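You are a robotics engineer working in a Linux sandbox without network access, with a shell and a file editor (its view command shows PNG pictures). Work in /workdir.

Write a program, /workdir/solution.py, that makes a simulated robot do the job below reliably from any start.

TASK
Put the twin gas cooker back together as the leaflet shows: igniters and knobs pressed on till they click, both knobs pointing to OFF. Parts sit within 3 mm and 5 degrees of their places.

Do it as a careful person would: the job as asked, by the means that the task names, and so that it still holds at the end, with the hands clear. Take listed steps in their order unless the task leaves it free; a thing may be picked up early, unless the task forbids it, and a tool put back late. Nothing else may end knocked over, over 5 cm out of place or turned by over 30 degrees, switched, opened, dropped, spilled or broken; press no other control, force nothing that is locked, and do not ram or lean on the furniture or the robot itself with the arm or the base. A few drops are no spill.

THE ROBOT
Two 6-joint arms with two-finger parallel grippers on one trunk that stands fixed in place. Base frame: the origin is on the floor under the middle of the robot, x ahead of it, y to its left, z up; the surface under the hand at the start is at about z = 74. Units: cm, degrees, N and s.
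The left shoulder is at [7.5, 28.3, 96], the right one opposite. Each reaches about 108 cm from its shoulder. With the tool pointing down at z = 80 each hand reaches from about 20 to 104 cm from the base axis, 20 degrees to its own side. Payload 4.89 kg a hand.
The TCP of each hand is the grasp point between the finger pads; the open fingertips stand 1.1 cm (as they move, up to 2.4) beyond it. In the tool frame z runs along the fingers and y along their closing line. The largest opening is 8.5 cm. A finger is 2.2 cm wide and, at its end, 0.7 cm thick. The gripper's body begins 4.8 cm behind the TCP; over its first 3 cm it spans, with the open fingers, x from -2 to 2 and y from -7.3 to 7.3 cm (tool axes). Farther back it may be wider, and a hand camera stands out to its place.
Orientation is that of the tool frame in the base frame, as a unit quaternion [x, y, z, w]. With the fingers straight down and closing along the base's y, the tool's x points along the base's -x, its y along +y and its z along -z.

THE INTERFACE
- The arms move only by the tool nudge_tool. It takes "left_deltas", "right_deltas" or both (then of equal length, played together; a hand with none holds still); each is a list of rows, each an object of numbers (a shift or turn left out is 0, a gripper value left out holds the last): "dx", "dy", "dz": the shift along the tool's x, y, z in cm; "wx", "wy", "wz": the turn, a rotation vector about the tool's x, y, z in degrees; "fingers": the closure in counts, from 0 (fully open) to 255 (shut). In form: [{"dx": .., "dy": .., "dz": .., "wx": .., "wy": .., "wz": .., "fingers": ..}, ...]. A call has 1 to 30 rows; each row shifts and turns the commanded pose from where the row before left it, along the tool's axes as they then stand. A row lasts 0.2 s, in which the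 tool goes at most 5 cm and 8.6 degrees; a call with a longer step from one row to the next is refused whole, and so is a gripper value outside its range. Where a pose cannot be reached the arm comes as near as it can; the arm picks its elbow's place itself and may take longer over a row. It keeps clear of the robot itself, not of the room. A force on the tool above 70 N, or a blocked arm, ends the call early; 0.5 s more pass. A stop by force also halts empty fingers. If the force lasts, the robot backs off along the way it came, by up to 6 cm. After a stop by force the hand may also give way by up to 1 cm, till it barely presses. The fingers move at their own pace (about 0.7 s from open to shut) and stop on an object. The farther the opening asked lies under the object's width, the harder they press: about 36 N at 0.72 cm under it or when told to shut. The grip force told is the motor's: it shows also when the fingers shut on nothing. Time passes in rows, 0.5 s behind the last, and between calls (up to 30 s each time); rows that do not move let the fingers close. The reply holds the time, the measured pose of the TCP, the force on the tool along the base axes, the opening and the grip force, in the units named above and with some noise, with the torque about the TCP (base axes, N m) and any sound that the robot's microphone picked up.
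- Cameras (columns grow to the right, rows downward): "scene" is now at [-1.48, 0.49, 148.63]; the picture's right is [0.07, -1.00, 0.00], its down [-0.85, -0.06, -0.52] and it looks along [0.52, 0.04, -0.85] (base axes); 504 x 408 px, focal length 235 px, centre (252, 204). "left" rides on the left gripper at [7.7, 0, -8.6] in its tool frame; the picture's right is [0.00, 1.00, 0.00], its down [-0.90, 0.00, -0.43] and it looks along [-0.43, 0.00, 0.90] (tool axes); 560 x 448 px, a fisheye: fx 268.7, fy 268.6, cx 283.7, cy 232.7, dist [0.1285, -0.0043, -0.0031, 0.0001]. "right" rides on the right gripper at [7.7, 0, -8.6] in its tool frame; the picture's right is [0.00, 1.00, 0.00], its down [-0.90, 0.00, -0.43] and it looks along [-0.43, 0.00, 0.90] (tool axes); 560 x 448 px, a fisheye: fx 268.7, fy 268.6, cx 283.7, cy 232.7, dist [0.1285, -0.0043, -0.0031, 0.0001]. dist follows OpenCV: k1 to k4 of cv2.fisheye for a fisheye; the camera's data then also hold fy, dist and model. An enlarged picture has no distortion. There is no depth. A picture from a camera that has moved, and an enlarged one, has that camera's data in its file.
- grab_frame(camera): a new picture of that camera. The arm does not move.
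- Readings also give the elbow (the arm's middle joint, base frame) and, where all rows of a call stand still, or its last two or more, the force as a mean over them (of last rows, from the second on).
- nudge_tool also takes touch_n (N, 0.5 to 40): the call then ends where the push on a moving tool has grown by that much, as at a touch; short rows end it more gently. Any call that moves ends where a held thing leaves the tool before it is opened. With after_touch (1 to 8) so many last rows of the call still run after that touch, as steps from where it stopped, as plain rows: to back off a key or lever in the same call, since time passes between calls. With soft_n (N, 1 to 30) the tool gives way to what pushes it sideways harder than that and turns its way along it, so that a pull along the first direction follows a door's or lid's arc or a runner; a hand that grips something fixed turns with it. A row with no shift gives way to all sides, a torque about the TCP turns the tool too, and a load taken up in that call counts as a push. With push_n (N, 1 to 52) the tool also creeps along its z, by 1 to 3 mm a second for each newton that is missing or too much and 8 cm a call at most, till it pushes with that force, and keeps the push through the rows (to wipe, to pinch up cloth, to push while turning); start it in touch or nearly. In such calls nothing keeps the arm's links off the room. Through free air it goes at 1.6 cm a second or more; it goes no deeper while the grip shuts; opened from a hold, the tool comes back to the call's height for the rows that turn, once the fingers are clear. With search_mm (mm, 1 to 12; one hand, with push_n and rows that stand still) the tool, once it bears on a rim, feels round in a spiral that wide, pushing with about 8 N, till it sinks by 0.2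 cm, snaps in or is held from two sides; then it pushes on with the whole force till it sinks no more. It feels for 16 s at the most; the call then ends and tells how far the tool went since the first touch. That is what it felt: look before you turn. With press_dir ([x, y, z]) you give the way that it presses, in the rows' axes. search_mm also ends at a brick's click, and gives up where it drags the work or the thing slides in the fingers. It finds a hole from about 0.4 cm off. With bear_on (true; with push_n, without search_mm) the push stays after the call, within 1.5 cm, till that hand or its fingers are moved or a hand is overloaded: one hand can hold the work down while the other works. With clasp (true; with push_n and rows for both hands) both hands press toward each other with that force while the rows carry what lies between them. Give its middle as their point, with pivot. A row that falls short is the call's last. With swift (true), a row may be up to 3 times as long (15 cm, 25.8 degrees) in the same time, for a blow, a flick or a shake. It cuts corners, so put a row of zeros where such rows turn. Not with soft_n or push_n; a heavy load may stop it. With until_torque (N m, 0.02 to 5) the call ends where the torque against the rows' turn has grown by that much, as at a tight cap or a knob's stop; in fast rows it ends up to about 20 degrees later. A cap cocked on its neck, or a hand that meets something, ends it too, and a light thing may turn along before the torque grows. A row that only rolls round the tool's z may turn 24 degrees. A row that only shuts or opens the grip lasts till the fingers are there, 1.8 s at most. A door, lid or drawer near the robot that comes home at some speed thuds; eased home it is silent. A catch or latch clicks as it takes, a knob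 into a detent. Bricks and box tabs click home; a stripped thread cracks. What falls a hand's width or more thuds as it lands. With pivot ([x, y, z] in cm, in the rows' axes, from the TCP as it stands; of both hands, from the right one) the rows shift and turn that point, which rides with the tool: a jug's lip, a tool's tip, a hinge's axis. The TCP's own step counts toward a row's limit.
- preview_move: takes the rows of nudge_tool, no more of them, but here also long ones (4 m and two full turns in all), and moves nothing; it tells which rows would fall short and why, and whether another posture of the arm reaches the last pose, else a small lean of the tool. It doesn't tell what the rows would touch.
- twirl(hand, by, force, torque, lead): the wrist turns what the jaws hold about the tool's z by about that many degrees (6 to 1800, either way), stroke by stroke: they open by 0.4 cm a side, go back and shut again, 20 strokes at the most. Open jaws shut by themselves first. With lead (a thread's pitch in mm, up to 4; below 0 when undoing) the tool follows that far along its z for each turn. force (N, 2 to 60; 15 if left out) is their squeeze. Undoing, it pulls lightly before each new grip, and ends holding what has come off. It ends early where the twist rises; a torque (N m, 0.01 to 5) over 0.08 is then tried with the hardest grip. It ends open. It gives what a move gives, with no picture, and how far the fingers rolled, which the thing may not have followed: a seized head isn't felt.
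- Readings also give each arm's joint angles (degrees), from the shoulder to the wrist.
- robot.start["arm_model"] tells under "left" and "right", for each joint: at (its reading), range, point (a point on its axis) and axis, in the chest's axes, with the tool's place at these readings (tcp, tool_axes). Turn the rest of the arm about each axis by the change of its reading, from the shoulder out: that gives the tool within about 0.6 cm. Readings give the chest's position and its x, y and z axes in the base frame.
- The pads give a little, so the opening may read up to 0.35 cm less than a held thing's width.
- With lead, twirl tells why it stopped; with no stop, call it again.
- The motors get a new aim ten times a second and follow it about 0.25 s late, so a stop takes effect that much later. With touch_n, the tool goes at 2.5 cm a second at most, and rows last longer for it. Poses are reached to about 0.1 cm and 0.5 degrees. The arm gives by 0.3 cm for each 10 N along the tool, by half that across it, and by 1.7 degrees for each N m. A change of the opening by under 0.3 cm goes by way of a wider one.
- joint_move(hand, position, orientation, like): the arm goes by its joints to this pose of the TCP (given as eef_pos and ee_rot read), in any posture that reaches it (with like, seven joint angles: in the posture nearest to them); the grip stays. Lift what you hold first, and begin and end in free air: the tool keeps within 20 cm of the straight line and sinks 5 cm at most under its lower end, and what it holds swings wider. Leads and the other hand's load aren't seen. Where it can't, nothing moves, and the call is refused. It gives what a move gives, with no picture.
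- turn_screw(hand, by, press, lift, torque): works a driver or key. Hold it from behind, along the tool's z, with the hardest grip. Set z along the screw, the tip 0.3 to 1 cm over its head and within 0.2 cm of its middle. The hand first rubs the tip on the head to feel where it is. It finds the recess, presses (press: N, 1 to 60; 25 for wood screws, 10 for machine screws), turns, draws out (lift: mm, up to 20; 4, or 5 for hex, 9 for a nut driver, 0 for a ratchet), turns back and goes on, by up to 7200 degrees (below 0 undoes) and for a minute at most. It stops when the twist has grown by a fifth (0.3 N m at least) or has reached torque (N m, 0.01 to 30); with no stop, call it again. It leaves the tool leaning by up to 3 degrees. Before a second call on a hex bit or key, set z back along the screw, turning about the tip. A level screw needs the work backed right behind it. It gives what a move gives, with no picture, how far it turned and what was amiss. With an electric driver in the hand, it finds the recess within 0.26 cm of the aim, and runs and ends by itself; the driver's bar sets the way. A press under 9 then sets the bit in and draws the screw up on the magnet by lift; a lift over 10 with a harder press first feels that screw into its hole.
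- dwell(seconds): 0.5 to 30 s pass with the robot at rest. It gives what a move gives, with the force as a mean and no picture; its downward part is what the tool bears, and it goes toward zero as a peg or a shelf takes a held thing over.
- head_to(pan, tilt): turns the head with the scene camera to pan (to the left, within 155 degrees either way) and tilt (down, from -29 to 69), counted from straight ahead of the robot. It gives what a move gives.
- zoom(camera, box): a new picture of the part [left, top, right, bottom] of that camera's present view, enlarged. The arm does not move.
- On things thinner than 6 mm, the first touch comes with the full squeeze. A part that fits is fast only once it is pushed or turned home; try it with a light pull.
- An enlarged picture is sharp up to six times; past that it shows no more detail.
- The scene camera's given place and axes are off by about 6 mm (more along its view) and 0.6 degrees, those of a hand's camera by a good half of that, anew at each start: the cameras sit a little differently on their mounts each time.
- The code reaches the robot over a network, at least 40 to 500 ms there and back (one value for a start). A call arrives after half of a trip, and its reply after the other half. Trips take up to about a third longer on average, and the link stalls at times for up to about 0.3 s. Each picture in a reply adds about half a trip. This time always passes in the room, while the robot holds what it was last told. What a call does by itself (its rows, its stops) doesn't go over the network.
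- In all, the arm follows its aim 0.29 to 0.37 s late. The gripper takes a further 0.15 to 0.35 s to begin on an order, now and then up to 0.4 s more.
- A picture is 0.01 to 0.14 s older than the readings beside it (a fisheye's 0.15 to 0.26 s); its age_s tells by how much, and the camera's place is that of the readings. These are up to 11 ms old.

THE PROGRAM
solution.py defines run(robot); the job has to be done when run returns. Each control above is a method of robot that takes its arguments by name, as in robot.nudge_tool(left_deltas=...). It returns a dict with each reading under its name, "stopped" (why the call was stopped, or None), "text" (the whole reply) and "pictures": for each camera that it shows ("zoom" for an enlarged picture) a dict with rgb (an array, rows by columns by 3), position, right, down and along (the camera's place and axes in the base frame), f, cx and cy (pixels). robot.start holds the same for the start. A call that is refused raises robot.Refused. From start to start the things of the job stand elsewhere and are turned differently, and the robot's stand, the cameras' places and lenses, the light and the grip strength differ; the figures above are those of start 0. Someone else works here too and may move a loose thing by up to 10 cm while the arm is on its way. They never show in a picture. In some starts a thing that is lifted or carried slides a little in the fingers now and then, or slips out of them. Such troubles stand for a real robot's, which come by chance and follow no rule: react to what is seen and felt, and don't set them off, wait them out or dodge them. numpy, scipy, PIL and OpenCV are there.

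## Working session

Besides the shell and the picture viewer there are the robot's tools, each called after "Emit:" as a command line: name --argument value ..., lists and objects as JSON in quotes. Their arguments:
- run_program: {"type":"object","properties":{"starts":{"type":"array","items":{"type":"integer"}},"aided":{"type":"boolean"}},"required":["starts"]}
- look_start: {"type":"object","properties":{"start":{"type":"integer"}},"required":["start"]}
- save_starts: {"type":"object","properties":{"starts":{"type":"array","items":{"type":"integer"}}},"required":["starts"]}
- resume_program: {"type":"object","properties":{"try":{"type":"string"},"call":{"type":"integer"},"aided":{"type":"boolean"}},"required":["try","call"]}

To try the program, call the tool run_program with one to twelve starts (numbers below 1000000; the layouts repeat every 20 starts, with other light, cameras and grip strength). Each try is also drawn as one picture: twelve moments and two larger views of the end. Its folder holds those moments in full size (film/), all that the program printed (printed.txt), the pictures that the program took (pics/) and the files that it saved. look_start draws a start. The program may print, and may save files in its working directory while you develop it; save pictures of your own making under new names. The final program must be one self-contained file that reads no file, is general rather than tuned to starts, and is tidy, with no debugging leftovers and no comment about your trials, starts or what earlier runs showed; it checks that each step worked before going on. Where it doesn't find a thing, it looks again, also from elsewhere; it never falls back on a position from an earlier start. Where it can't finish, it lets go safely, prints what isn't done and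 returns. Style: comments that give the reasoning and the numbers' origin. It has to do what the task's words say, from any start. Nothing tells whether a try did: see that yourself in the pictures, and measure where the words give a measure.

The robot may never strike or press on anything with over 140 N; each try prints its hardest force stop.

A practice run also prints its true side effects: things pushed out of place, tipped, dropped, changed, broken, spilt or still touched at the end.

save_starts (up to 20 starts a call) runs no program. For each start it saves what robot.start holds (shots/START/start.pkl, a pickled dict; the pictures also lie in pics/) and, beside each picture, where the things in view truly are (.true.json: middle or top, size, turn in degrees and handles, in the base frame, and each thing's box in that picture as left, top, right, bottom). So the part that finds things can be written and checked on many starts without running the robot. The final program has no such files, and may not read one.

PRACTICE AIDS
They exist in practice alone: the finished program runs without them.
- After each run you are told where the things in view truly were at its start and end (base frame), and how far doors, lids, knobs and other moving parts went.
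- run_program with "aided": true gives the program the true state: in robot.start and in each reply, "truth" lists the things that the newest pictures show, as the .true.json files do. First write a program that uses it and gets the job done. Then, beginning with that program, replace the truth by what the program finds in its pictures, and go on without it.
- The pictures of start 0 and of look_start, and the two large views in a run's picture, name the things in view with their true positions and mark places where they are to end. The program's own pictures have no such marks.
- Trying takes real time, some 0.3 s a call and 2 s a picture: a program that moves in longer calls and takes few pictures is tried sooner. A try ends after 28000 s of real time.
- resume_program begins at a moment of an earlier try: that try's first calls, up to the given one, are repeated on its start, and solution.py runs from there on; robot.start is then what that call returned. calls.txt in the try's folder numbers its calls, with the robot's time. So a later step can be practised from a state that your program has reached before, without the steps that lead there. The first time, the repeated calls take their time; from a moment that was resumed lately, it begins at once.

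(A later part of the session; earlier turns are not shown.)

```bash
cd /workdir; ls -la . src dev | head -100; cat src/s1_geo.py
```

```text
.:
total 60
drwxr-xr-x  8 agent agent  4096 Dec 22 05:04 .
drwxr-xr-x 22 root  root   4096 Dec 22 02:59 ..
drwxr-xr-x  2 agent agent  4096 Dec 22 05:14 dev
drwxr-xr-x  2 agent agent  4096 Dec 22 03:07 pics
drwxr-xr-x 39 agent agent  4096 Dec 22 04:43 runs
drwxr-xr-x 22 agent agent  4096 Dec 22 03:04 shots
-rw-r--r--  1 agent agent 28021 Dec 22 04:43 solution.py
drwxr-xr-x  2 agent agent  4096 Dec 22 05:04 src
drwxr-xr-x  3 agent agent  4096 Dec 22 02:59 start0

dev:
total 208
drwxr-xr-x 2 agent agent  4096 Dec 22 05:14 .
drwxr-xr-x 8 agent agent  4096 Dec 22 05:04 ..
-rw-r--r-- 1 agent agent  5208 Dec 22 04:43 arm.py
-rw-r--r-- 1 agent agent  1886 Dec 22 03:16 ba1.py
-rw-r--r-- 1 agent agent  2279 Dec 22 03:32 ba2.py
-rw-r--r-- 1 agent agent  5929 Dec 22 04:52 cal.pkl
-rw-r--r-- 1 agent agent  5929 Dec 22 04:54 cal2.pkl
-rw-r--r-- 1 agent agent  5857 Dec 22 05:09 cal3.pkl
-rw-r--r-- 1 agent agent  1268 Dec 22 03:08 e1.py
-rw-r--r-- 1 agent agent  2065 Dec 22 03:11 e2.py
-rw-r--r-- 1 agent agent  1681 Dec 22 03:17 e3.py
-rw-r--r-- 1 agent agent  2867 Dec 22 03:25 e4.py
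-rw-r--r-- 1 agent agent   926 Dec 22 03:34 e5.py
-rw-r--r-- 1 agent agent  1387 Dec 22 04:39 e6.py
-rw-r--r-- 1 agent agent  7369 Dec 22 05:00 eng.py
-rw-r--r-- 1 agent agent  3240 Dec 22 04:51 fit.py
-rw-r--r-- 1 agent agent  1755 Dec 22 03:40 g1.py
-rw-r--r-- 1 agent agent 12899 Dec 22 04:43 job0.py
-rw-r--r-- 1 agent agent  2971 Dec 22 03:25 lib0.py
-rw-r--r-- 1 agent agent   527 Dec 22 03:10 mont.py
-rw-r--r-- 1 agent agent  2856 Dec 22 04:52 parts0.py
-rw-r--r-- 1 agent agent  1265 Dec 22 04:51 t1.py
-rw-r--r-- 1 agent agent   839 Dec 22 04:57 t10.py
-rw-r--r-- 1 agent agent   750 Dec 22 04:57 t11.py
-rw-r--r-- 1 agent agent  1154 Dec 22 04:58 t12.py
-rw-r--r-- 1 agent agent  1321 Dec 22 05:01 t13.py
-rw-r--r-- 1 agent agent   576 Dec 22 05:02 t14.py
-rw-r--r-- 1 agent agent  1454 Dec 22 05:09 t15.py
-rw-r--r-- 1 agent agent   731 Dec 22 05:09 t16.py
-rw-r--r-- 1 agent agent   692 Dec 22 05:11 t17.py
-rw-r--r-- 1 agent agent  1140 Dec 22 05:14 t18.py
-rw-r--r-- 1 agent agent   907 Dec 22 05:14 t19.py
-rw-r--r-- 1 agent agent   327 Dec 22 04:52 t2.py
-rw-r--r-- 1 agent agent  2390 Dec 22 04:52 t3.py
-rw-r--r-- 1 agent agent   441 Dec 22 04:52 t4.py
-rw-r--r-- 1 agent agent  3298 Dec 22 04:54 t5.py
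-rw-r--r-- 1 agent agent  1103 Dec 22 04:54 t6.py
-rw-r--r-- 1 agent agent   318 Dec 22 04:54 t7.py
-rw-r--r-- 1 agent agent   771 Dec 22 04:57 t8.py
-rw-r--r-- 1 agent agent   444 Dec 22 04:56 t9.py
-rw-r--r-- 1 agent agent  3121 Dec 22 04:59 tune.py
-rw-r--r-- 1 agent agent  2243 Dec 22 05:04 u2.py
-rw-r--r-- 1 agent agent  2225 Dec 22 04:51 ut.py
-rw-r--r-- 1 agent agent  1054 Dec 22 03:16 vis0.py

src:
total 40
drwxr-xr-x 2 agent agent  4096 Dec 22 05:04 .
drwxr-xr-x 8 agent agent  4096 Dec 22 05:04 ..
-rw-r--r-- 1 agent agent  8453 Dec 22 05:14 s1_geo.py
-rw-r--r-- 1 agent agent  4540 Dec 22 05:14 s2_things.py
-rw-r--r-- 1 agent agent 10313 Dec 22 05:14 s3_see.py
"""Puts the twin gas cooker together in the leaflet's order.

Everything is found by laying the outlines of simple shapes over the pictures. The hand cameras
are first set right on the cooker's jets and spindles. Then each part is looked at closely,
picked up, looked at again in the fingers, lowered till it touches, pushed home and checked.
Lengths are in cm, angles in degrees and forces in N.
"""
from dataclasses import dataclass

import cv2
import numpy as np
from scipy.spatial.transform import Rotation

# ---------------------------------------------------------------- poses

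UP = np.array([0.0, 0.0, 1.0])
DOWN = np.diag([-1.0, 1.0, -1.0])  # the tool with its fingers down, closing along the base's y


def turn(x=0.0, y=0.0, z=0.0):
    return Rotation.from_rotvec([x, y, z], degrees=True).as_matrix()


def rotvec(R):
    return Rotation.from_matrix(R).as_rotvec(degrees=True)


def unit(v):
    return v / np.maximum(np.linalg.norm(v, axis=-1, keepdims=True), 1e-9)


def wrap(angle):
    return (angle + 180) % 360 - 180


def heading(R):
    """The turn of a tool or part about the vertical, read from its y axis."""
    return np.degrees(np.arctan2(-R[0, 1], R[1, 1]))


def tilt(R):
    """The angle between a part's axis and the vertical."""
    return np.degrees(np.arccos(np.clip(R[2, 2], -1, 1)))


def circle(radius, z=0.0, count=12):
    a = np.arange(count) * 2 * np.pi / count
    return np.c_[radius * np.cos(a), radius * np.sin(a), np.full(count, z)]


def grid(step, *reach):
    """Shifts a step apart, up to the given reach either way along x, y and, if given, z."""
    axes = [step * np.arange(-round(r / step), round(r / step) + 1) for r in (*reach, 0)[:3]]
    return np.stack(np.meshgrid(*axes), -1).reshape(-1, 3)


class Pose:
    """A frame. Called on points it maps them out of itself, and a @ b chains two frames."""

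    def __init__(self, p=(0, 0, 0), R=None):
        self.p = np.array(p, float)
        self.R = np.eye(3) if R is None else R

    def __matmul__(self, other):
        return Pose(self(other.p), self.R @ other.R)

    def __call__(self, points):
        return np.asarray(points) @ self.R.T + self.p

    def inv(self):
        return Pose(-self.p @ self.R, self.R.T)

    def raised(self, dz):
        return Pose(self.p + dz * UP, self.R)

    def turned(self, x=0.0, y=0.0, z=0.0, about=(0, 0, 0)):
        """Turned about one of its own points and its own axes."""
        R = turn(x, y, z)
        return self @ Pose(about - R @ about, R)

    def changed(self, change, about=(0, 0, 0)):
        """Shifted by the first three numbers and turned by the last three, in its own axes."""
        return (self @ Pose(change[:3])).turned(*change[3:], about=about)


def blend(a, b, t):
    """The pose a fraction t of the way from a to b."""
    return Pose(a.p + t * (b.p - a.p), a.R @ turn(*t * rotvec(a.R.T @ b.R)))


def apart(a, b):
    """The distance between two poses, seen from above."""
    return np.linalg.norm((a.p - b.p)[:2])


# ---------------------------------------------------------------- the hand

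# The hand camera's place and axes in the tool frame, from the robot's description.
LENS = Pose([7.68, 0, -8.56], turn(y=-25.5) @ turn(z=90))


def tip_depth(width):
    """How far the fingertips stand beyond the TCP: they swing on links 5.7 cm long, from 1.1 cm
    when open to 2.4 cm when shut."""
    return 1.1 + 0.942 * (np.sqrt(5.7 ** 2 - (width / 2 - 0.5) ** 2) - 4.3)


def gripper_boxes(width):
    """What the fingers, their links and the palm hide from the hand's own camera."""
    tip, gap = tip_depth(width), width / 2
    half = [((-1.15, gap + 0.02, tip - 4), (1.15, gap + 0.85, tip + 0.05)),
            ((-1.15, gap + 0.02, tip - 4), (1.15, gap + 1.5, tip - 0.6)),
            ((-2, gap - 0.1, -8), (2, gap + 3, tip - 3.6)),
            ((-2, 0, -8), (2, 7.3, tip - 5.8))]
    return np.array(half + [((a[0], -b[1], a[2]), (b[0], -a[1], b[2])) for a, b in half])


def hand_points(width):
    """Points on the outside of the hand, in the tool frame, to keep clear of other things."""
    tip, gap = tip_depth(width), width / 2
    finger = [(x, gap + y, tip - z) for x in (-1.1, 0, 1.1)
              for y, z in ((0, 0), (0.8, 0), (1.4, 1), (1.5, 2.5))]
    links = [(x, y, z) for x in (-2, 0, 2)
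             for y, z in ((gap + 1, tip - 4), (gap + 3, tip - 4), (6.3 + gap / 4, -6))]
    camera = [(x, y, z) for x in (-6, 6.3, 8.2, 10) for y in (0, 1.6) for z in (-8.2, -11.5)]
    half = np.array(finger + links + camera)
    wrist = [circle(r, z) for r, z in ((3.8, -4.8), (4, -12), (6, -20))]
    return np.vstack([half, half * (1, -1, 1), *wrist])


# ---------------------------------------------------------------- shapes


def behind_boxes(points, eye, boxes):
    """Which points have one of the boxes (low corner, high corner) between them and the eye."""
    ray = eye - points + 1e-9
    ends = (boxes[:, :, None] - points) / ray
    enter, leave = ends.min(1).max(-1), ends.max(1).min(-1)
    return (np.maximum(enter, 0) < np.minimum(leave, 1)).any(0)


class Shape:
    """A thing in its own frame. Its bulk is made of upright tubes (x, y, inner radius, outer
    radius, low z, high z) and boxes; its edges are level rims (x, y, radius, z) and straight
    lines. The spots are points of it that have the named colour."""

    def __init__(self, tubes=(), rims=(), lines=(), boxes=(), colour=None, spots=None):
        self.tubes, self.rims, self.lines = tubes, rims, list(lines)
        self.boxes = np.reshape(boxes, (-1, 2, 3))
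        self.colour, self.spots = colour, spots

    def hides(self, points, eye):
        x, y, inner, outer, low, high = np.reshape(self.tubes, (-1, 6)).T[..., None]
        skin = 0.06  # so that a rim isn't hidden by the tube that it lies on
        x, y, z = points[:, 0] - x, points[:, 1] - y, points[:, 2]
        dx, dy, dz = (eye - points + 1e-9).T
        ends = (low + skin - z) / dz, (high - skin - z) / dz
        enter, leave = np.maximum(np.minimum(*ends), 0), np.minimum(np.maximum(*ends), 1)
        nearest = np.clip(-(x * dx + y * dy) / (dx * dx + dy * dy), enter, leave)
        r = [np.hypot(x + t * dx, y + t * dy) for t in (nearest, enter, leave)]
        hit = (enter < leave) & (r[0] < outer - skin) & (np.maximum(r[1], r[2]) > inner + skin)
        return hit.any(0) | behind_boxes(points, eye, self.boxes)

    def distance(self, points):
        """From the bulk to the nearest of the points."""
        gaps = [np.linalg.norm(points - np.clip(points, *box), axis=1) for box in self.boxes]
        for x, y, inner, outer, low, high in self.tubes:
            r, z = np.hypot(points[:, 0] - x, points[:, 1] - y), points[:, 2]
            gaps.append(np.hypot(r - np.clip(r, inner, outer), z - np.clip(z, low, high)))
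        return np.min(gaps)

    def surface(self):
        """Points on the bulk's corners, about 1 cm apart."""
        rims = [circle(outer, z, max(12, int(6 * outer))) + (x, y, 0)
                for x, y, _, outer, *heights in self.tubes for z in heights]
        corners = [np.stack(np.meshgrid(*box.T), -1).reshape(-1, 3) for box in self.boxes]
        return np.vstack(rims + corners)

    def outline(self, eye, spacing):
        """Points on the edges that the eye sees, and the edges' directions there."""
        points, along, lines = [], [], list(self.lines)
        for x, y, r, z in self.rims:
            around = circle(1, 0, int(np.clip(2 * np.pi * r / spacing, 16, 96)))
            points.append((x, y, z) + r * around)
            along.append(around[:, [1, 0, 2]] * (-1, 1, 0))
        for x, y, _, r, *heights in self.tubes:  # a tube's sides show where sight grazes them
            far, bearing = np.hypot(eye[0] - x, eye[1] - y), np.arctan2(eye[1] - y, eye[0] - x)
            if far > 1.2 * r:
                for a in bearing + np.array([1, -1]) * np.arccos(r / far):
                    lines.append([(x + r * np.cos(a), y + r * np.sin(a), z) for z in heights])
        for a, b in np.reshape(lines, (-1, 2, 3)):
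            sight = unit(eye - a)
            count = int(min(np.linalg.norm(b - a - (b - a) @ sight * sight) / spacing, 24))
            points.append(a + (np.arange(count)[:, None] + 0.5) / max(count, 1) * (b - a))
            along.append(np.tile(unit(b - a), (count, 1)))
        points, along = np.vstack(points), np.vstack(along)
        seen = ~self.hides(points, eye)
        return points[seen], along[seen]
```

```bash
cd /workdir; cat src/s2_things.py src/s3_see.py
```

```text
# ---------------------------------------------------------------- the cooker and its parts
# All sizes were measured in close pictures and by touch. A part's frame has its origin in the
# middle of its foot. The cooker's lies on its top between the jets, with x toward its back.


def lathe(tubes, rims, **more):
    return Shape([(0, 0, *tube) for tube in tubes], [(0, 0, *rim) for rim in rims], **more)


def twice(items):
    """The tubes or rims of the left burner, together with those of the right."""
    return [(x, side * y, *rest) for x, y, *rest in items for side in (1, -1)]


def oblong(x0, x1, y, z0, z1=None):
    """The four sides of an oblong that spans from -y to y and may slope from z0 to z1."""
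    z1 = z0 if z1 is None else z1
    corners = [(x0, -y, z0), (x1, -y, z1), (x1, y, z1), (x0, y, z0)]
    return list(zip(corners, corners[1:] + corners[:1]))


# Jets, igniter pins, and spindles with their dark collars: each has one plain outline.
MARKS = Shape(twice([(0, 9, 0, 0.85, 0, 1.3), (0, 4.7, 0, 0.23, 0, 0.85),
                     (-11.3, 9, 0, 0.28, 0, 0.95)]),
              twice([(0, 9, 0.85, 1.3), (0, 9, 0.85, 0), (-11.3, 9, 0.7, 0.1)]))
# The whole cooker adds the raised ring round each burner and the top's bevelled border.
COOKER = Shape(MARKS.tubes + twice([(0, 9, 5.79, 6.12, 0, 0.6)]),
               MARKS.rims + twice([(0, 9, 5.79, 0.6), (0, 9, 6.11, 0.6), (0, 9, 5.77, 0.04),
                                   (0, 9, 6.32, 0.03)]),
               oblong(-14.85, 8.85, 17.85, 0), [((-15, -18, -5), (9, 18, -0.2))])
COOKER_HEIGHT = 5.0
# The leaflet leans back from its front foot, where its frame lies.
LEAFLET_FACE = Shape(lines=oblong(0, 13.35, 21, 0, 26.5))
LEAFLET = Shape(boxes=[((1.67 * k, -21, 0), (19.3, 21, 3.3 * (k + 1))) for k in range(8)])


@dataclass(eq=False)
class Kind:
    name: str
    shape: Shape
    radius: float
    height: float
    seat: tuple  # of the left one, in the cooker's frame
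    lead: float  # how far above its seat it first meets what guides it
    grip: float  # the width between the pads
    tips: float  # the fingertips' height over its foot
    wall: float = 0.0  # too wide for the fingers, it is pinched by its wall at this radius
    clicks: bool = False


IGNITER = Kind(
    'spark igniter',
    lathe([(0, 0.74, 0, 0.95), (0, 0.6, 0.95, 2.4), (0, 0.1, 2.6, 3.1)],
          [(0.73, 0.04), (0.74, 0.95), (0.6, 2.4), (0.42, 2.63)],
          colour='pale', spots=circle(0.35, 2.3)),
    radius=0.75, height=3.1, seat=(0, 4.7, 0), lead=0.9, grip=1.5, tips=0.5, clicks=True)
BASE = Kind(
    'burner base',
    lathe([(0.93, 2.58, 0, 1.79), (0.93, 1.4, 1.79, 2.43)],
          [(2.58, 0), (2.58, 1.79), (1.49, 1.83), (1.37, 2.43), (0.93, 2.43)],
          colour='pale', spots=circle(2, 1.7)),
    radius=2.6, height=2.4, seat=(0, 9, 0), lead=1.4, grip=5.2, tips=0.5)
RING = Kind(
    'flame ring',
    lathe([(1.53, 2.38, 0, 1.08), (1.53, 1.88, 1.08, 1.73)],
          [(2.38, 0.05), (2.38, 1.08), (1.99, 1.13), (1.87, 1.73), (1.53, 1.73)],
          colour='brass', spots=np.vstack([circle(r, 1.1) for r in (1.6, 1.95, 2.3)])),
    radius=2.4, height=1.7, seat=(0, 9, 1.8), lead=0.6, grip=4.8, tips=0.2)
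CAP = Kind(
    'burner cap',
    lathe([(0, 2.68, 0, 0.95)], [(2.7, 0.05), (2.66, 0.95)], colour='dark', spots=circle(1.8, 0.9)),
    radius=2.7, height=1.15, seat=(0, 9, 2.9), lead=0.6, grip=5.4, tips=0.15)
GUARD = Kind(  # bare steel that mirrors the table, so it has no colour of its own
    'wind guard',
    lathe([(6.45, 6.6, 0, 5.2)], [(6.44, 5.2), (6.61, 5.22), (6.6, 0.03)],
          colour='not dark', spots=circle(4.5, 2)),
    radius=6.6, height=5.2, seat=(0, 9, 0), lead=0.6, grip=0.3, tips=3.0, wall=6.55)
PAN = Kind(
    'crepe pan',
    lathe([(7.61, 7.97, 0.7, 2.5), (0, 7.97, 0.7, 1.25), (0, 6.3, 0, 0.7)],
          [(7.97, 2.5), (7.61, 2.5)], colour='dark', spots=circle(5, 1.25)),
    radius=8.0, height=2.5, seat=(0, 9, 4.5), lead=0.7, grip=0.5, tips=1.3, wall=7.78)
KNOB = Kind(  # held by its bar, whose white stripe lies along x and so points to OFF when seated
    'gas knob',
    lathe([(0, 1.7, 0, 0.85), (0, 1.53, 0.85, 1.22)], [(1.7, 0.05), (1.7, 0.85), (1.53, 1.22)],
          lines=oblong(-1.45, 1.45, 0.45, 2.55) + oblong(0.3, 1.4, 0.14, 2.6),
          boxes=[((-1.4, -0.4, 1.2), (1.4, 0.4, 2.5))], colour='red', spots=circle(1.2, 0.9)),
    radius=1.7, height=2.6, seat=(-11.3, 9, 0.2), lead=0.75, grip=1.0, tips=1.4, clicks=True)
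ORDER = [IGNITER, BASE, RING, CAP, GUARD, PAN, KNOB]  # the leaflet's


# ---------------------------------------------------------------- pictures


class View:
    """A picture with its camera's pose and, for a hand camera, the hand's pose and opening."""

    def __init__(self, picture, camera, tool=None, width=None):
        self.rgb = picture['rgb'].astype(np.float32)
        self.camera, self.tool, self.width = camera, tool, width
        self.f = np.array([picture['f'], picture.get('fy', picture['f'])])
        self.centre = np.array([picture['cx'], picture['cy']]) - 0.5  # counted from pixel middles
        self.dist = picture.get('dist')
        self.zoom = max(1.0, (self.f[0] / 270) ** 0.5)  # edges are wider in an enlarged picture
        self.gradients = {}
        # Shares of the three channels hardly change with the light. The green table's red lies 0.1
        # of their sum under its green (0.04 in glare), that of steel and black paint 0.02 over it.
        red, green, blue = np.moveaxis(self.rgb, -1, 0)
        total = red + green + blue + 15
        self.redness, yellow = (red - green) / total, (green - blue) / total
        table = self.redness < -0.03
        grey = (self.redness > -0.045) & (self.redness < 0.09) & (yellow < 0.1)
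        light = total / np.median(total[table] if table.any() else total)
        masks = {'table': table, 'pale': grey & (light > 0.8), 'dark': grey & (light < 1),
                 'not dark': table | (light > 1), 'brass': (self.redness > -0.02) & (yellow > 0.06),
                 'red': (self.redness > 0.1) & (yellow < 0.13)}
        self.colours = {name: mask.astype(np.float32) for name, mask in masks.items()}

    def pixels(self, q):
        """Where points, given in the camera's frame, lie in the picture."""
        if self.dist is None:
            return q[..., :2] / np.maximum(q[..., 2:], 1e-3) * self.f + self.centre
        r = np.hypot(q[..., 0], q[..., 1]) + 1e-9
        angle = np.arctan2(r, q[..., 2])
        bent = angle * np.polyval([*self.dist[::-1], 1], angle * angle)
        return q[..., :2] * (bent / r)[..., None] * self.f + self.centre

    def project(self, points):
        return self.pixels(self.camera.inv()(points))

    def shows(self, points, others=()):
        """Which points are in the picture and hidden by neither the hand nor the other things."""
        px = self.project(points)
        seen = np.all((px > 2) & (px < np.array(self.rgb.shape[1::-1]) - 3), -1)
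        if self.tool is not None:
            back = self.tool.inv()
            seen &= ~behind_boxes(back(points), back(self.camera.p), gripper_boxes(self.width))
        for shape, pose in others:
            back = pose.inv()
            seen &= ~shape.hides(back(points), back(self.camera.p))
        return seen

    def outline(self, shape, pose, others=()):
        """The shape's edge points that show here, three pixels apart, with their directions (both
        in its own frame), and what share of its outline that is."""
        eye = pose.inv()(self.camera.p)
        points, along = shape.outline(eye, 3 * np.linalg.norm(eye) / self.f[0])
        seen = self.shows(pose(points), others)
        return points[seen], along[seen], seen.sum() / max(len(seen), 1)

    def coloured(self, colour, points):
        """The share of the points (along the last axis but one) that have the colour."""
        return sample(self.colours[colour], self.project(points)).mean((-1, -2))

    def edge(self, px, normal, blur):
        """The squared gradient at the pixels: what runs across an edge with that normal less what
        runs along it, and all of it. The root of the brightness evens out light and shade."""
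        if blur not in self.gradients:
            image = cv2.GaussianBlur(np.sqrt(self.rgb + 4), (0, 0), blur)
            x, y = (cv2.Sobel(image, cv2.CV_32F, *way, scale=1 / 8) for way in ((1, 0), (0, 1)))
            self.gradients[blur] = np.dstack([g.sum(2) for g in (x * x - y * y, 2 * x * y,
                                                                 x * x + y * y)])
        a, b, total = np.moveaxis(sample(self.gradients[blur], px), -1, 0)
        x, y = np.moveaxis(normal, -1, 0)
        return a * (x * x - y * y) + b * 2 * x * y, total

    def nearest_edges(self, px, normal, reach):
        """How far along its normal each pixel's edge lies, within reach, and how steep it is."""
        steps = np.arange(-reach - 0.5, reach + 0.51, 0.5)
        across, _ = self.edge(px[:, None] + steps[:, None] * normal[:, None], normal[:, None],
                              0.7 * self.zoom)
        steep = np.sqrt(np.maximum(across, 0))
        before, here, after = steep[:, :-2], steep[:, 1:-1], steep[:, 2:]
        worth = (here >= before) * (here > after) * here * np.exp(-1.4 * (steps[1:-1] / reach) ** 2)
        best = np.arange(len(px)), worth.argmax(1)
        a, b, c = before[best], here[best], after[best]
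        fraction = 0.25 * (a - c) / np.minimum(a - 2 * b + c, -1e-9)  # the top of a parabola
        found = worth[best] > 0
        return (steps[1:-1][best[1]] + fraction) * found, b * found


def sample(image, px):
    """The image's channels at the pixels. OpenCV wants these laid out as a picture."""
    flat = px.reshape(-1, 2).astype(np.float32)
    block = np.resize(flat, (-(-len(flat) // 256), 256, 2))
    out = cv2.remap(image, block, None, cv2.INTER_LINEAR, borderMode=cv2.BORDER_REPLICATE)
    return out.reshape(block.size // 2, -1)[:len(flat)].reshape(*px.shape[:-1], -1)


def normals(px, ahead):
    return unit(ahead - px)[..., ::-1] * (-1, 1)


def likeness(shape, pose, views, shifts=np.zeros((1, 3)), others=(), blur=1.0):
    """How well the views show the shape at the pose, for each shift of it: 1 if all of its outline
    lies on edges that run its way, about 0 by chance. Near views count most."""
    total, weights, most = np.zeros(len(shifts)), 1e-9, 0
    for view in views:
        points, along, share = view.outline(shape, pose, others)
        if len(points) < 8:
            continue
        some = np.linspace(0, len(points) - 1, min(len(points), 120)).astype(int)
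        points, ahead = pose(points[some]), pose(points[some] + 0.01 * along[some])
        normal = normals(view.project(points), view.project(ahead))
        across, steep = view.edge(view.project(points + shifts[:, None]), normal, blur * view.zoom)
        grain = 0.004 / (blur * view.zoom) ** 2  # fainter gradients are the camera's noise
        score = (across / (steep + grain)).mean(1)
        if shape.colour:  # glare and shade may take the colour out of most spots
            spots = pose(shape.spots)
            spots = spots[view.shows(spots, others)]
            if len(spots):
                score *= np.minimum(3 * view.coloured(shape.colour, spots + shifts[:, None]), 1)
        weight = share / np.sum((view.camera.p - pose.p) ** 2)
        total, weights, most = total + weight * score, weights + weight, max(most, share)
    return total / weights * min(2.5 * most, 1)


def search(shape, poses, views, shifts, others=(), blur=1.0):
    """Each of the poses at its best shift, with its likeness; the best come first."""
    found = []
    for pose in poses:
        scores = likeness(shape, pose, views, shifts, others, blur)
        found.append((scores.max(), Pose(pose.p + shifts[scores.argmax()], pose.R)))
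    return sorted(found, key=lambda item: -item[0])


def refine(shape, pose, views, spread, others=(), about=(0, 0, 0), reaches=(4, 3, 2, 1.5)):
    """Draws the outline onto the nearest edges by least squares, within ever fewer pixels.

    `spread` says how far the pose may be off along and about its own axes; six more numbers say
    the same of the camera on its mount. Returns the better pose and the mount's error."""
    spread = np.r_[spread, np.zeros(12 - len(spread))]
    free, change = np.flatnonzero(spread), np.zeros(12)
    stiffness = spread[free] ** -2.0

    def project(view, change, points):
        camera = view.camera.changed(change[6:])
        return view.pixels((camera.inv() @ pose.changed(change[:6], about))(points))

    for reach in reaches:
        slopes, gaps, trust = [np.zeros((0, len(free)))], [[]], [[]]
        for view in views:
            points, along, _ = view.outline(shape, pose.changed(change[:6], about), others)
            if len(points):
                px = project(view, change, points)
                normal = normals(px, project(view, change, points + 0.01 * along))
                gap, steep = view.nearest_edges(px, normal, reach * view.zoom)
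                moved = [project(view, change + 0.01 * np.eye(12)[i], points) - px for i in free]
                slopes.append((100 * np.array(moved) * normal).sum(-1).T / view.zoom)
                gaps.append(gap / view.zoom)
                trust.append(steep ** 2 / (steep ** 2 + (0.12 / view.zoom) ** 2))
        slopes, gaps, trust = np.vstack(slopes), np.concatenate(gaps), np.concatenate(trust)
        step = np.zeros(len(free))
        for scale in reach * np.array([0.6, 0.4, 0.3, 0.3]):  # stray edges lose their say
            # Neighbouring points err together, so each counts as if good to two pixels only.
            weight = trust / (1 + ((gaps - slopes @ step) / scale) ** 2) ** 2 / 4
            step = np.linalg.solve((slopes.T * weight) @ slopes + np.diag(stiffness),
                                   (slopes.T * weight) @ gaps - stiffness * change[free])
        change[free] += step
    return pose.changed(change[:6], about), change[6:]


def settle(kind, pose, views, spread, others=(), about=(0, 0, 0)):
    """The exact pose of a part that is known to within a few pixels, with its likeness."""
    if kind is KNOB:
        turns = [pose.turned(z=angle) for angle in range(-90, 90, 10)]
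        pose = search(kind.shape, turns, views, grid(0.15, 0.3, 0.3), others)[0][1]
        ends = [(x, 0, 2.6) for x in (0.5, 0.85, 1.2)]
        lead = [sample(view.redness, view.project(end(ends))).mean()
                for view in views for end in (pose, pose.turned(z=180))]
        if sum(lead[::2]) > sum(lead[1::2]):  # the pointer is at the whiter end of the bar
            pose = pose.turned(z=180)
        spread = (*spread[:5], 5)
    pose, _ = refine(kind.shape, pose, views, spread, others, about)
    return likeness(kind.shape, pose, views, others=others)[0], pose
```

```bash
cd /workdir; cat dev/arm.py dev/job0.py
```

```text
# ---------------------------------------------------------------- the arms

DOWN = np.diag([-1.0, 1.0, -1.0])  # fingers down, closing along the base's y


def wrap(angle):
    return (angle + 180) % 360 - 180


def heading(R):
    """The turn of a tool or part about the vertical, read from its y axis."""
    return np.degrees(np.arctan2(-R[0, 1], R[1, 1]))


def blend(a, b, t):
    """The pose a fraction t of the way from a to b."""
    return Pose(a.p + t * (b.p - a.p), a.R @ turn(*t * rotvec(a.R.T @ b.R)))


def counts(width):
    """The closure for an opening: 255 counts span the 8.5 cm."""
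    return int(np.clip(round(255 - 30 * width), 0, 255))


class Arm:
    def __init__(self, robot, name):
        self.robot, self.name = robot, name
        self.reply = robot.start
        self.aim, self.samples = self.tool, 1
        self.mount = Pose()
        model = robot.start['arm_model'][name]
        self.base = np.array(model['point'][0][:2]) + robot.start['chest position'][:2]
        self.side = np.sign(self.base[1])
        # The wrist stands to one side of the plane in which the arm bends.
        self.offset = (np.array(model['tcp']) - model['point'][0]) @ model['axis'][1]

    def reading(self, key):
        return self.reply[f'{self.name}_{key}']

    @property
    def tool(self):
        return Pose(self.reading('eef_pos'), Rotation.from_quat(self.reading('ee_rot')).as_matrix())

    @property
    def width(self):
        return self.reading('width')

    def azimuth(self, p):
        d = p[:2] - self.base
        return np.degrees(np.arctan2(d[1], d[0]) - np.arcsin(np.clip(self.offset / np.linalg.norm(d), -1, 1)))

    def roll(self, tool):
        """The last joint's angle at a tool pose; it has 175 degrees either way."""
        return wrap(heading(tool.R) - self.azimuth(tool.p))

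    def reaches(self, tool):
        """Stretched out, the links bring the wrist 92 cm from the arm's base."""
        wrist = tool([0, 0, -14.2])
        return 28.5 < np.linalg.norm(wrist[:2] - self.base) < 89 and abs(self.roll(tool)) < 168

    def can_follow(self, goals):
        poses = self.path(goals, Pose(), 1000, 60)
        return 'fall short' not in self.robot.preview_move(**{f'{self.name}_deltas': self.rows(poses)})['text']

    def send(self, rows, **options):
        """Plays rows; tells whether they all ran."""
        self.reply = self.robot.nudge_tool(**{f'{self.name}_deltas': rows}, **options)
        whole = not self.reply['stopped'] and 'out of reach' not in self.reply['text']
        if not whole or 'push_n' in options or 'soft_n' in options:
            self.aim, self.samples = self.tool, 0
        return whole

    def rows(self, poses):
        rows = []
        for a, b in zip([self.aim] + poses, poses):
            step = a.inv() @ b
            rows.append(dict(zip(('dx', 'dy', 'dz', 'wx', 'wy', 'wz'), map(float, [*step.p, *rotvec(step.R)]))))
        return rows

    def path(self, goals, grasp, pace, twist=8.4):
        """Tool poses, a row apart, that take the held frame through the goals on straight lines."""
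        poses, a = [], self.aim
        for goal in goals:
            b = goal @ grasp.inv()
            # The wrist has to turn the way that keeps it off its stop, which may be the longer one.
            spin = self.roll(b) + self.azimuth(b.p) - self.roll(a) - self.azimuth(a.p)
            start, end = a @ grasp, Pose(goal.p, turn(z=-spin) @ goal.R)
            angle = abs(spin) + np.linalg.norm(rotvec(start.R.T @ end.R))
            length = np.linalg.norm(end.p - start.p) + np.radians(angle) * np.linalg.norm(grasp.p)
            # Easing in and out makes the middle rows 1.4 times as long as the mean.
            n = int(np.ceil(1.4 * max(length / pace, angle / twist, 0.01)))
            for t in np.arange(1, n + 1) / n:
                t -= 0.06 * np.sin(2 * np.pi * t)
                held = blend(start, end, t)
                poses.append(Pose(held.p, turn(z=spin * t) @ held.R) @ grasp.inv())
            a = b
        return poses

    def move(self, *goals, grasp=Pose(), pace=4.8, opening=None, **options):
        """Takes the tool, or the frame `grasp` that rides with it, through the goals."""
        poses = self.path(goals, grasp, pace)
        poses += poses[-1:] * 2  # at rest for a moment, since a picture is up to 0.26 s old
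        while poses:
            rows = self.rows(poses[:30])
            if opening is not None:
                rows[0]['fingers'], opening = counts(opening), None
            if not self.send(rows, **options):
                return False
            self.aim, poses = poses[:30][-1], poses[30:]
        # Rows add to the commanded pose, which no reading shows. Each move lands about 0.5 mm
        # from it, at random, so a running mean of the landings knows it better than the last one.
        self.samples = min(self.samples + 1, 4)
        self.aim = blend(self.aim, self.tool, 1 / self.samples)
        return True

    def set_fingers(self, opening):
        self.send([{'fingers': counts(opening)}])

    def press(self, force, rows=4, **options):
        """Pushes straight down."""
        self.send([{'dz': 0.0}] * rows, push_n=force, **options)

import json
from PIL import Image
class Part:
    def __init__(self, kind, pose):
        self.kind, self.pose = kind, pose
class GiveUp(Exception):
    pass
class Job:
    def __init__(self, robot):
        self.robot = robot
        self.arms = [Arm(robot, 'left'), Arm(robot, 'right')]
        self.loose, self.seated = [], {}
        self.known = {}; self.n = 0; self.logf = open('log.txt', 'w')
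    # ---- aided senses
    def log(self, arm, tag):
        L = arm.reply; h = arm.name
        extra = [l for l in L['text'].split('\n') if not l.startswith(('left_', 'right_', 'left joints', 'right joints', 'chest', 'head', 'time_s', 'stopped'))]
        print(tag, h[0], 't', L['time_s'], L[h + '_eef_pos'], 'yaw %.0f' % heading(arm.tool.R), 'F', L[h + '_contact_force'], 'T', L[h + '_torque'], 'w', L[h + '_width'], L[h + '_gripper_force'], (L['stopped'] or '')[:80], extra, file=self.logf, flush=True)
    def pic(self, arm, name, at=None, half=90):
        if at is None: r = self.robot.grab_frame(camera=arm.name); p = r['pictures'][arm.name]
        else:
            q = (arm.tool @ LENS).inv()(at); t = np.arctan2(np.hypot(*q[:2]), q[2]); c = np.array([283.7, 232.7]) + 268.7 * t * (1 + .1285 * t * t) * unit(q[:2])
            c = np.clip(c, half, np.array([560, 448]) - half)
            r = self.robot.zoom(camera=arm.name, box=[int(c[0] - half), int(c[1] - half), int(c[0] + half), int(c[1] + half)]); p = r['pictures']['zoom']
        self.n += 1; name = '%03d_%s' % (self.n, name)
        Image.fromarray(p['rgb']).save(name + '.png')
        d = {k: (np.asarray(v).tolist() if k != 'model' else v) for k, v in p.items() if k != 'rgb'}
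        d.update({arm.name + '_pos': arm.reading('eef_pos'), arm.name + '_rot': arm.reading('ee_rot'), 'hand': arm.name, 'width': arm.width, 'truth': r['truth']})
        json.dump(d, open(name + '.json', 'w')); self.truth = r['truth']
    def true_pose(self, kind, near, tag=''):
        ts = [t for t in self.truth if t['name'] == kind.name]
        if not ts: return None
        t = min(ts, key=lambda t: np.linalg.norm(np.array(t['centre'][:2]) - near[:2]))
        print('   truth', tag, t['centre'], t['yaw'], t['tilt'], t['foot_top_z'], file=self.logf, flush=True)
        self.t = t
        z = t['foot_top_z'][0] if t['tilt'] < 2 else t['centre'][2] - kind.height / 2
        return Pose([*t['centre'][:2], z], turn(z=t['yaw'] + 90 if kind is KNOB else 0))
    def survey(self):
        found = []
        for arm in self.arms:
            self.travel(arm, Pose(self.cooker([-1, 36 * arm.side, 31]), turn(y=10) @ DOWN), opening=8.5)
            self.pic(arm, 'survey')
            for t in self.truth:
                for kind in ORDER:
                    if kind.name == t['name']:
                        p = self.true_pose(kind, np.array(t['centre']))
                        if all(q.kind is not kind or np.linalg.norm(q.pose.p - p.p) > 1 for q in found + list(self.seated.values())):
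                            found.append(Part(kind, p)); found[-1].tilt = t['tilt']
        self.loose = found
    # ---- planning
    def clearance(self, points, but=None):
        things = [(COOKER, self.cooker), (LEAFLET, self.leaflet)]
        things += [(p.kind.shape, p.pose) for p in self.loose + list(self.seated.values()) if p is not but]
        return min(shape.distance(pose.inv()(points)) for shape, pose in things)
    def seat(self, kind, side):
        return self.cooker @ Pose(np.multiply(kind.seat, (1, side, 1)))
    def travel(self, arm, goal, held=None, grasp=Pose(), **options):
        start = arm.aim @ grasp
        body = grasp.inv()(hull(max(arm.width, options.get('opening') or 0)))
        if held:
            body = np.vstack([body, held.kind.shape.outline(1000 * -UP, 0.8)[0]])
        goals = [goal]
        near = [self.cooker.inv()(pose.p) for pose in (start, goal)]
        if max(near[0][0], near[1][0]) > 3 and np.linalg.norm((near[0] - near[1])[:2]) > 8:
            goals = [Pose(self.cooker([min(q[0], 1), *q[1:]]), pose.R) for q, pose in zip(near, (start, goal))] + goals
        for z in np.arange(self.table + 2, self.table + 45, 0.5):
            route = [Pose([*pose.p[:2], max(pose.p[2], z)], pose.R) for pose in [start] + goals]
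            points = np.vstack([blend(a, b, t)(body) for a, b in zip(route, route[1:]) for t in np.linspace(0, 1, 2 + int(np.linalg.norm(b.p - a.p) / 1.2 + np.linalg.norm(rotvec(a.R.T @ b.R)) / 10))])
            if self.clearance(points, held) > 1.2: break
        return arm.move(*route, goal, grasp=grasp, pace=3.5 if held else 4.8, **options)
    def park(self, arm):
        goal = Pose([45, 52 * arm.side, self.table + 32], DOWN)
        if np.linalg.norm(arm.aim.p - goal.p) > 3:
            self.travel(arm, goal)
    def lean(self, arm, kind):
        if kind is not PAN: return 0
        return np.degrees(np.arccos(min(0.8 * arm.grip / (3.9 * 7.8), 1)))
    def leaned(self, pose, grasp, angle, on_table=False):
        s = np.sign(grasp.inv().p[1])
        hinge = Pose([0, -6.5 * s, 0.7])
        new = pose @ hinge @ Pose(R=turn(x=s * angle)) @ hinge.inv()
        return new.raised(pose.p[2] - new([[0, -6.3 * s, 0], [0, -8 * s, .7]])[:, 2].min()) if on_table else new
    def plan(self, part, side):
        kind, seat, plans = part.kind, self.seat(part.kind, side), []
        for flip, s in ([(0, 0), (180, 0)] if kind is KNOB else [(0, 1), (0, -1)] if kind.wall else [(0, 0)]):
            grasp = Pose([0, s * kind.wall, kind.tips + tip_depth(kind.grip)], turn(z=flip) @ DOWN).inv()
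            for arm in self.arms:
                ends = []
                for pose, opening in ((part.pose, kind.grip + 1.6), (seat, kind.grip + .9)):
                    options = []
                    for yaw in [0] if kind is KNOB else range(-180, 180, 15):
                        frame = Pose(pose.p, pose.R @ turn(z=yaw))
                        tools = [self.leaned(frame, grasp, a) @ grasp.inv() for a in {0, self.lean(arm, kind)}]
                        if all(arm.reaches(t) for t in tools):
                            room = min(self.clearance(np.vstack([t(hull(opening)) for t in tools]), part), 1.5)
                            options.append((room - max(abs(arm.roll(t)) / 300 + abs(np.linalg.norm(t([0, 0, -14])[:2] - arm.base) - 55) / 100 for t in tools), frame, tools))
                    ends.append(sorted(options, key=lambda o: -o[0])[:4])
                plans += [(a[0] + b[0], arm, grasp, a[1], b[1], a[2], b[2]) for a in ends[0] for b in ends[1]]
        for k, plan in enumerate(sorted(plans, key=lambda o: -o[0])[:30]):
            arm, a, b = plan[1], plan[5], plan[6]
            self.park(self.arms[arm is self.arms[0]])
            if arm.can_follow([a[0].raised(8), *a, a[-1].raised(12), b[-1].raised(5), *b[::-1]]):
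                if k: print('plan', k)
                return plan[:5]
    def fit(self, kind, side):
        n = kind.name.split()[1]
        parts = [p for p in self.loose if p.kind is kind]
        if not parts:
            self.survey(); return False
        part = max(parts, key=lambda p: side * p.pose.p[1])
        if getattr(part, 'tilt', 0) > 12: raise GiveUp('tipped %s %s' % (n, part.tilt))
        plan = self.plan(part, side)
        if not plan: raise GiveUp('no plan')
        score, arm, grasp, pick, put = plan
        print('==', n, side, arm.name, 'score %.2f' % score, 'yaws %.0f %.0f' % (heading(pick.R), heading(put.R)), file=self.logf)
        self.park(self.arms[arm is self.arms[0]])
        self.travel(arm, pick.raised(kind.height - kind.tips + 3.5) @ grasp.inv(), opening=kind.grip + 1.6); self.log(arm, 'above')
        self.pic(arm, n + '_pre')
        seen = self.true_pose(kind, pick.p, 'pre')
        if not seen or np.linalg.norm(seen.p - pick.p) > 1 or (kind is KNOB and abs(wrap(heading(seen.R) - heading(pick.R))) > 8):
            print('moved', n, seen and (seen.p - pick.p).round(1))
            if seen and np.linalg.norm(seen.p - pick.p) < 15: part.pose = seen; part.tilt = self.t['tilt']
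            else: self.survey()
            return False
        pick = Pose(seen.p, seen.R if kind is KNOB else pick.R)
        arm.move(pick.raised(kind.height - kind.tips + .5), grasp=grasp)
        arm.move(pick, grasp=grasp, pace=.5, touch_n=5); self.log(arm, 'down')
        arm.set_fingers(0); self.log(arm, 'grip')
        if abs(arm.width - kind.grip) > 0.4 or arm.width < .1:
            print('bad grip', n, arm.width); arm.set_fingers(kind.grip + 1.6); self.survey(); return False
        grasp = arm.tool.inv() @ pick
        self.pic(arm, n + '_grip', pick([0, 0, kind.height / 2]), 200 if kind.wall else 90); self.true_pose(kind, pick.p, 'grip')
        if kind is PAN:
            s = np.sign(grasp.p[1]); pivot = Pose([0, 0, tip_depth(kind.grip) - .6])
            grasp = pivot @ Pose(R=turn(x=5.5 * s)) @ pivot.inv() @ grasp
        lean = self.lean(arm, kind); arc = np.linspace(0, lean, 1 + int(np.ceil(lean / 6)))
        up = [self.leaned(pick, grasp, a, True) for a in arc]
        ok = arm.move(*up, up[-1].raised(2), grasp=grasp, pace=1.5); self.log(arm, 'lift %.0f' % lean); self.truth = arm.reply['truth']
        now = self.true_pose(kind, pick.p, 'lift')
        down = [self.leaned(put, grasp, a) for a in arc[::-1]]
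        ok = ok and self.travel(arm, down[0].raised(kind.lead + 1.3), part, grasp); self.log(arm, 'over')
        if not ok or arm.width < max(kind.grip - .4, .1):
            arm.send([{'dz': 0}] * 5); self.log(arm, 'lost'); at = (arm.tool @ grasp).p
            self.pic(arm, n + '_lost'); self.survey()
            mine = min([p for p in self.loose if p.kind is kind], key=lambda p: np.linalg.norm(p.pose.p - at), default=None)
            print('LOST', n, 'from', pick.p.round(0), 'at', at.round(0), 'to', mine and (mine.pose.p.round(1), mine.tilt)); return False
        self.pic(arm, n + '_over'); self.pic(arm, n + '_overz', (arm.tool @ grasp)([0, 0, kind.height / 2]), 200 if kind.wall else 90)
        believed = arm.tool @ grasp; now = self.true_pose(kind, put.p, 'over'); now.p = np.array(self.t['centre']) - believed.R[:, 2] * kind.height / 2
        slide = arm.tool.R.T @ (now.p - believed.p)
        if np.linalg.norm(slide) > .2 or self.t['tilt'] > 1: print('slide', n, slide.round(2), self.t['tilt'])
        grasp = arm.tool.inv() @ Pose(now.p, believed.R)
        if lean:
            arm.move(down[0].raised(.3), *down[:-1], grasp=grasp, pace=1.0, touch_n=10); self.log(arm, 'lowered'); self.truth = arm.reply['truth']; self.true_pose(kind, put.p, 'lowered'); self.true_pose(GUARD, put.p, 'guard')
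        else: arm.move(put.raised(kind.lead + .4), grasp=grasp)
        gap = lambda: (arm.tool @ grasp).p[2] - put.p[2]
        down = [float(c) for c in -arm.tool.R[2]]
        arm.move(put.raised(-.4), grasp=grasp, pace=.3, touch_n=3); self.log(arm, 'touch %.2f' % gap())
        arm.press(kind.push, soft_n=2, press_dir=down); self.log(arm, 'push %.2f' % gap())
        if gap() > .25:
            arm.press(max(kind.push, 10), search_mm=4, press_dir=down); self.log(arm, 'search %.2f' % gap()); print('search', n, '%.2f' % gap())
        arm.set_fingers(kind.grip + .9); self.log(arm, 'open')
        arm.move(arm.tool.raised(kind.height - kind.tips + 3.5)); self.pic(arm, n + '_end')
        part.pose = self.true_pose(kind, put.p, 'end'); part.tilt = self.t['tilt']
        if np.linalg.norm(part.pose.p - put.p) > .3 or part.tilt > 2:
            print('not seated', n, (part.pose.p - put.p).round(2), part.tilt)
            if kind is not PAN: return False
        self.loose.remove(part); self.seated[kind, side] = part
        return True
    def assemble(self):
        T = self.robot.start['truth']
        b = [t for t in T if t['name'] == 'cooker body'][0]; R = turn(z=b['yaw'] + 90)
        self.table = 74; self.cooker = Pose(np.array([*b['centre'][:2], 79]) + R @ (2, 0, 0), R)
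        b = [t for t in T if t['name'] == 'leaflet']; self.leaflet = Pose([*b[0]['centre'][:2], 74] if b else self.cooker([20, 0, -5]))
        for arm in self.arms:
            arm.set_fingers(0); arm.grip = arm.reading('gripper_force'); print('grip', arm.grip)
        self.survey()
        for arm in self.arms if CAL else []:
            self.park(self.arms[arm is self.arms[0]])
            for k, (yaw, tilt, dy) in enumerate(((70, 10, -4), (0, 0, 0), (-70, 10, 4))):
                R = turn(z=yaw) @ turn(y=tilt) @ DOWN
                self.travel(arm, Pose(self.cooker([-7, dy, 0]) - 29 * R @ LENS.R[:, 2] - R @ LENS.p, R))
                self.pic(arm, 'cal', (arm.tool @ LENS)([0, -5, 25]), 160)
        for kind in TODO:
            for side in (-1, 1):
                if not any(self.fit(kind, side) for _ in range(5)): raise GiveUp('attempts ' + kind.name)
def run(robot):
    job = Job(robot)
    try: job.assemble()
    except GiveUp as e: print('gave up', e)
    for arm in job.arms: job.park(arm)
```

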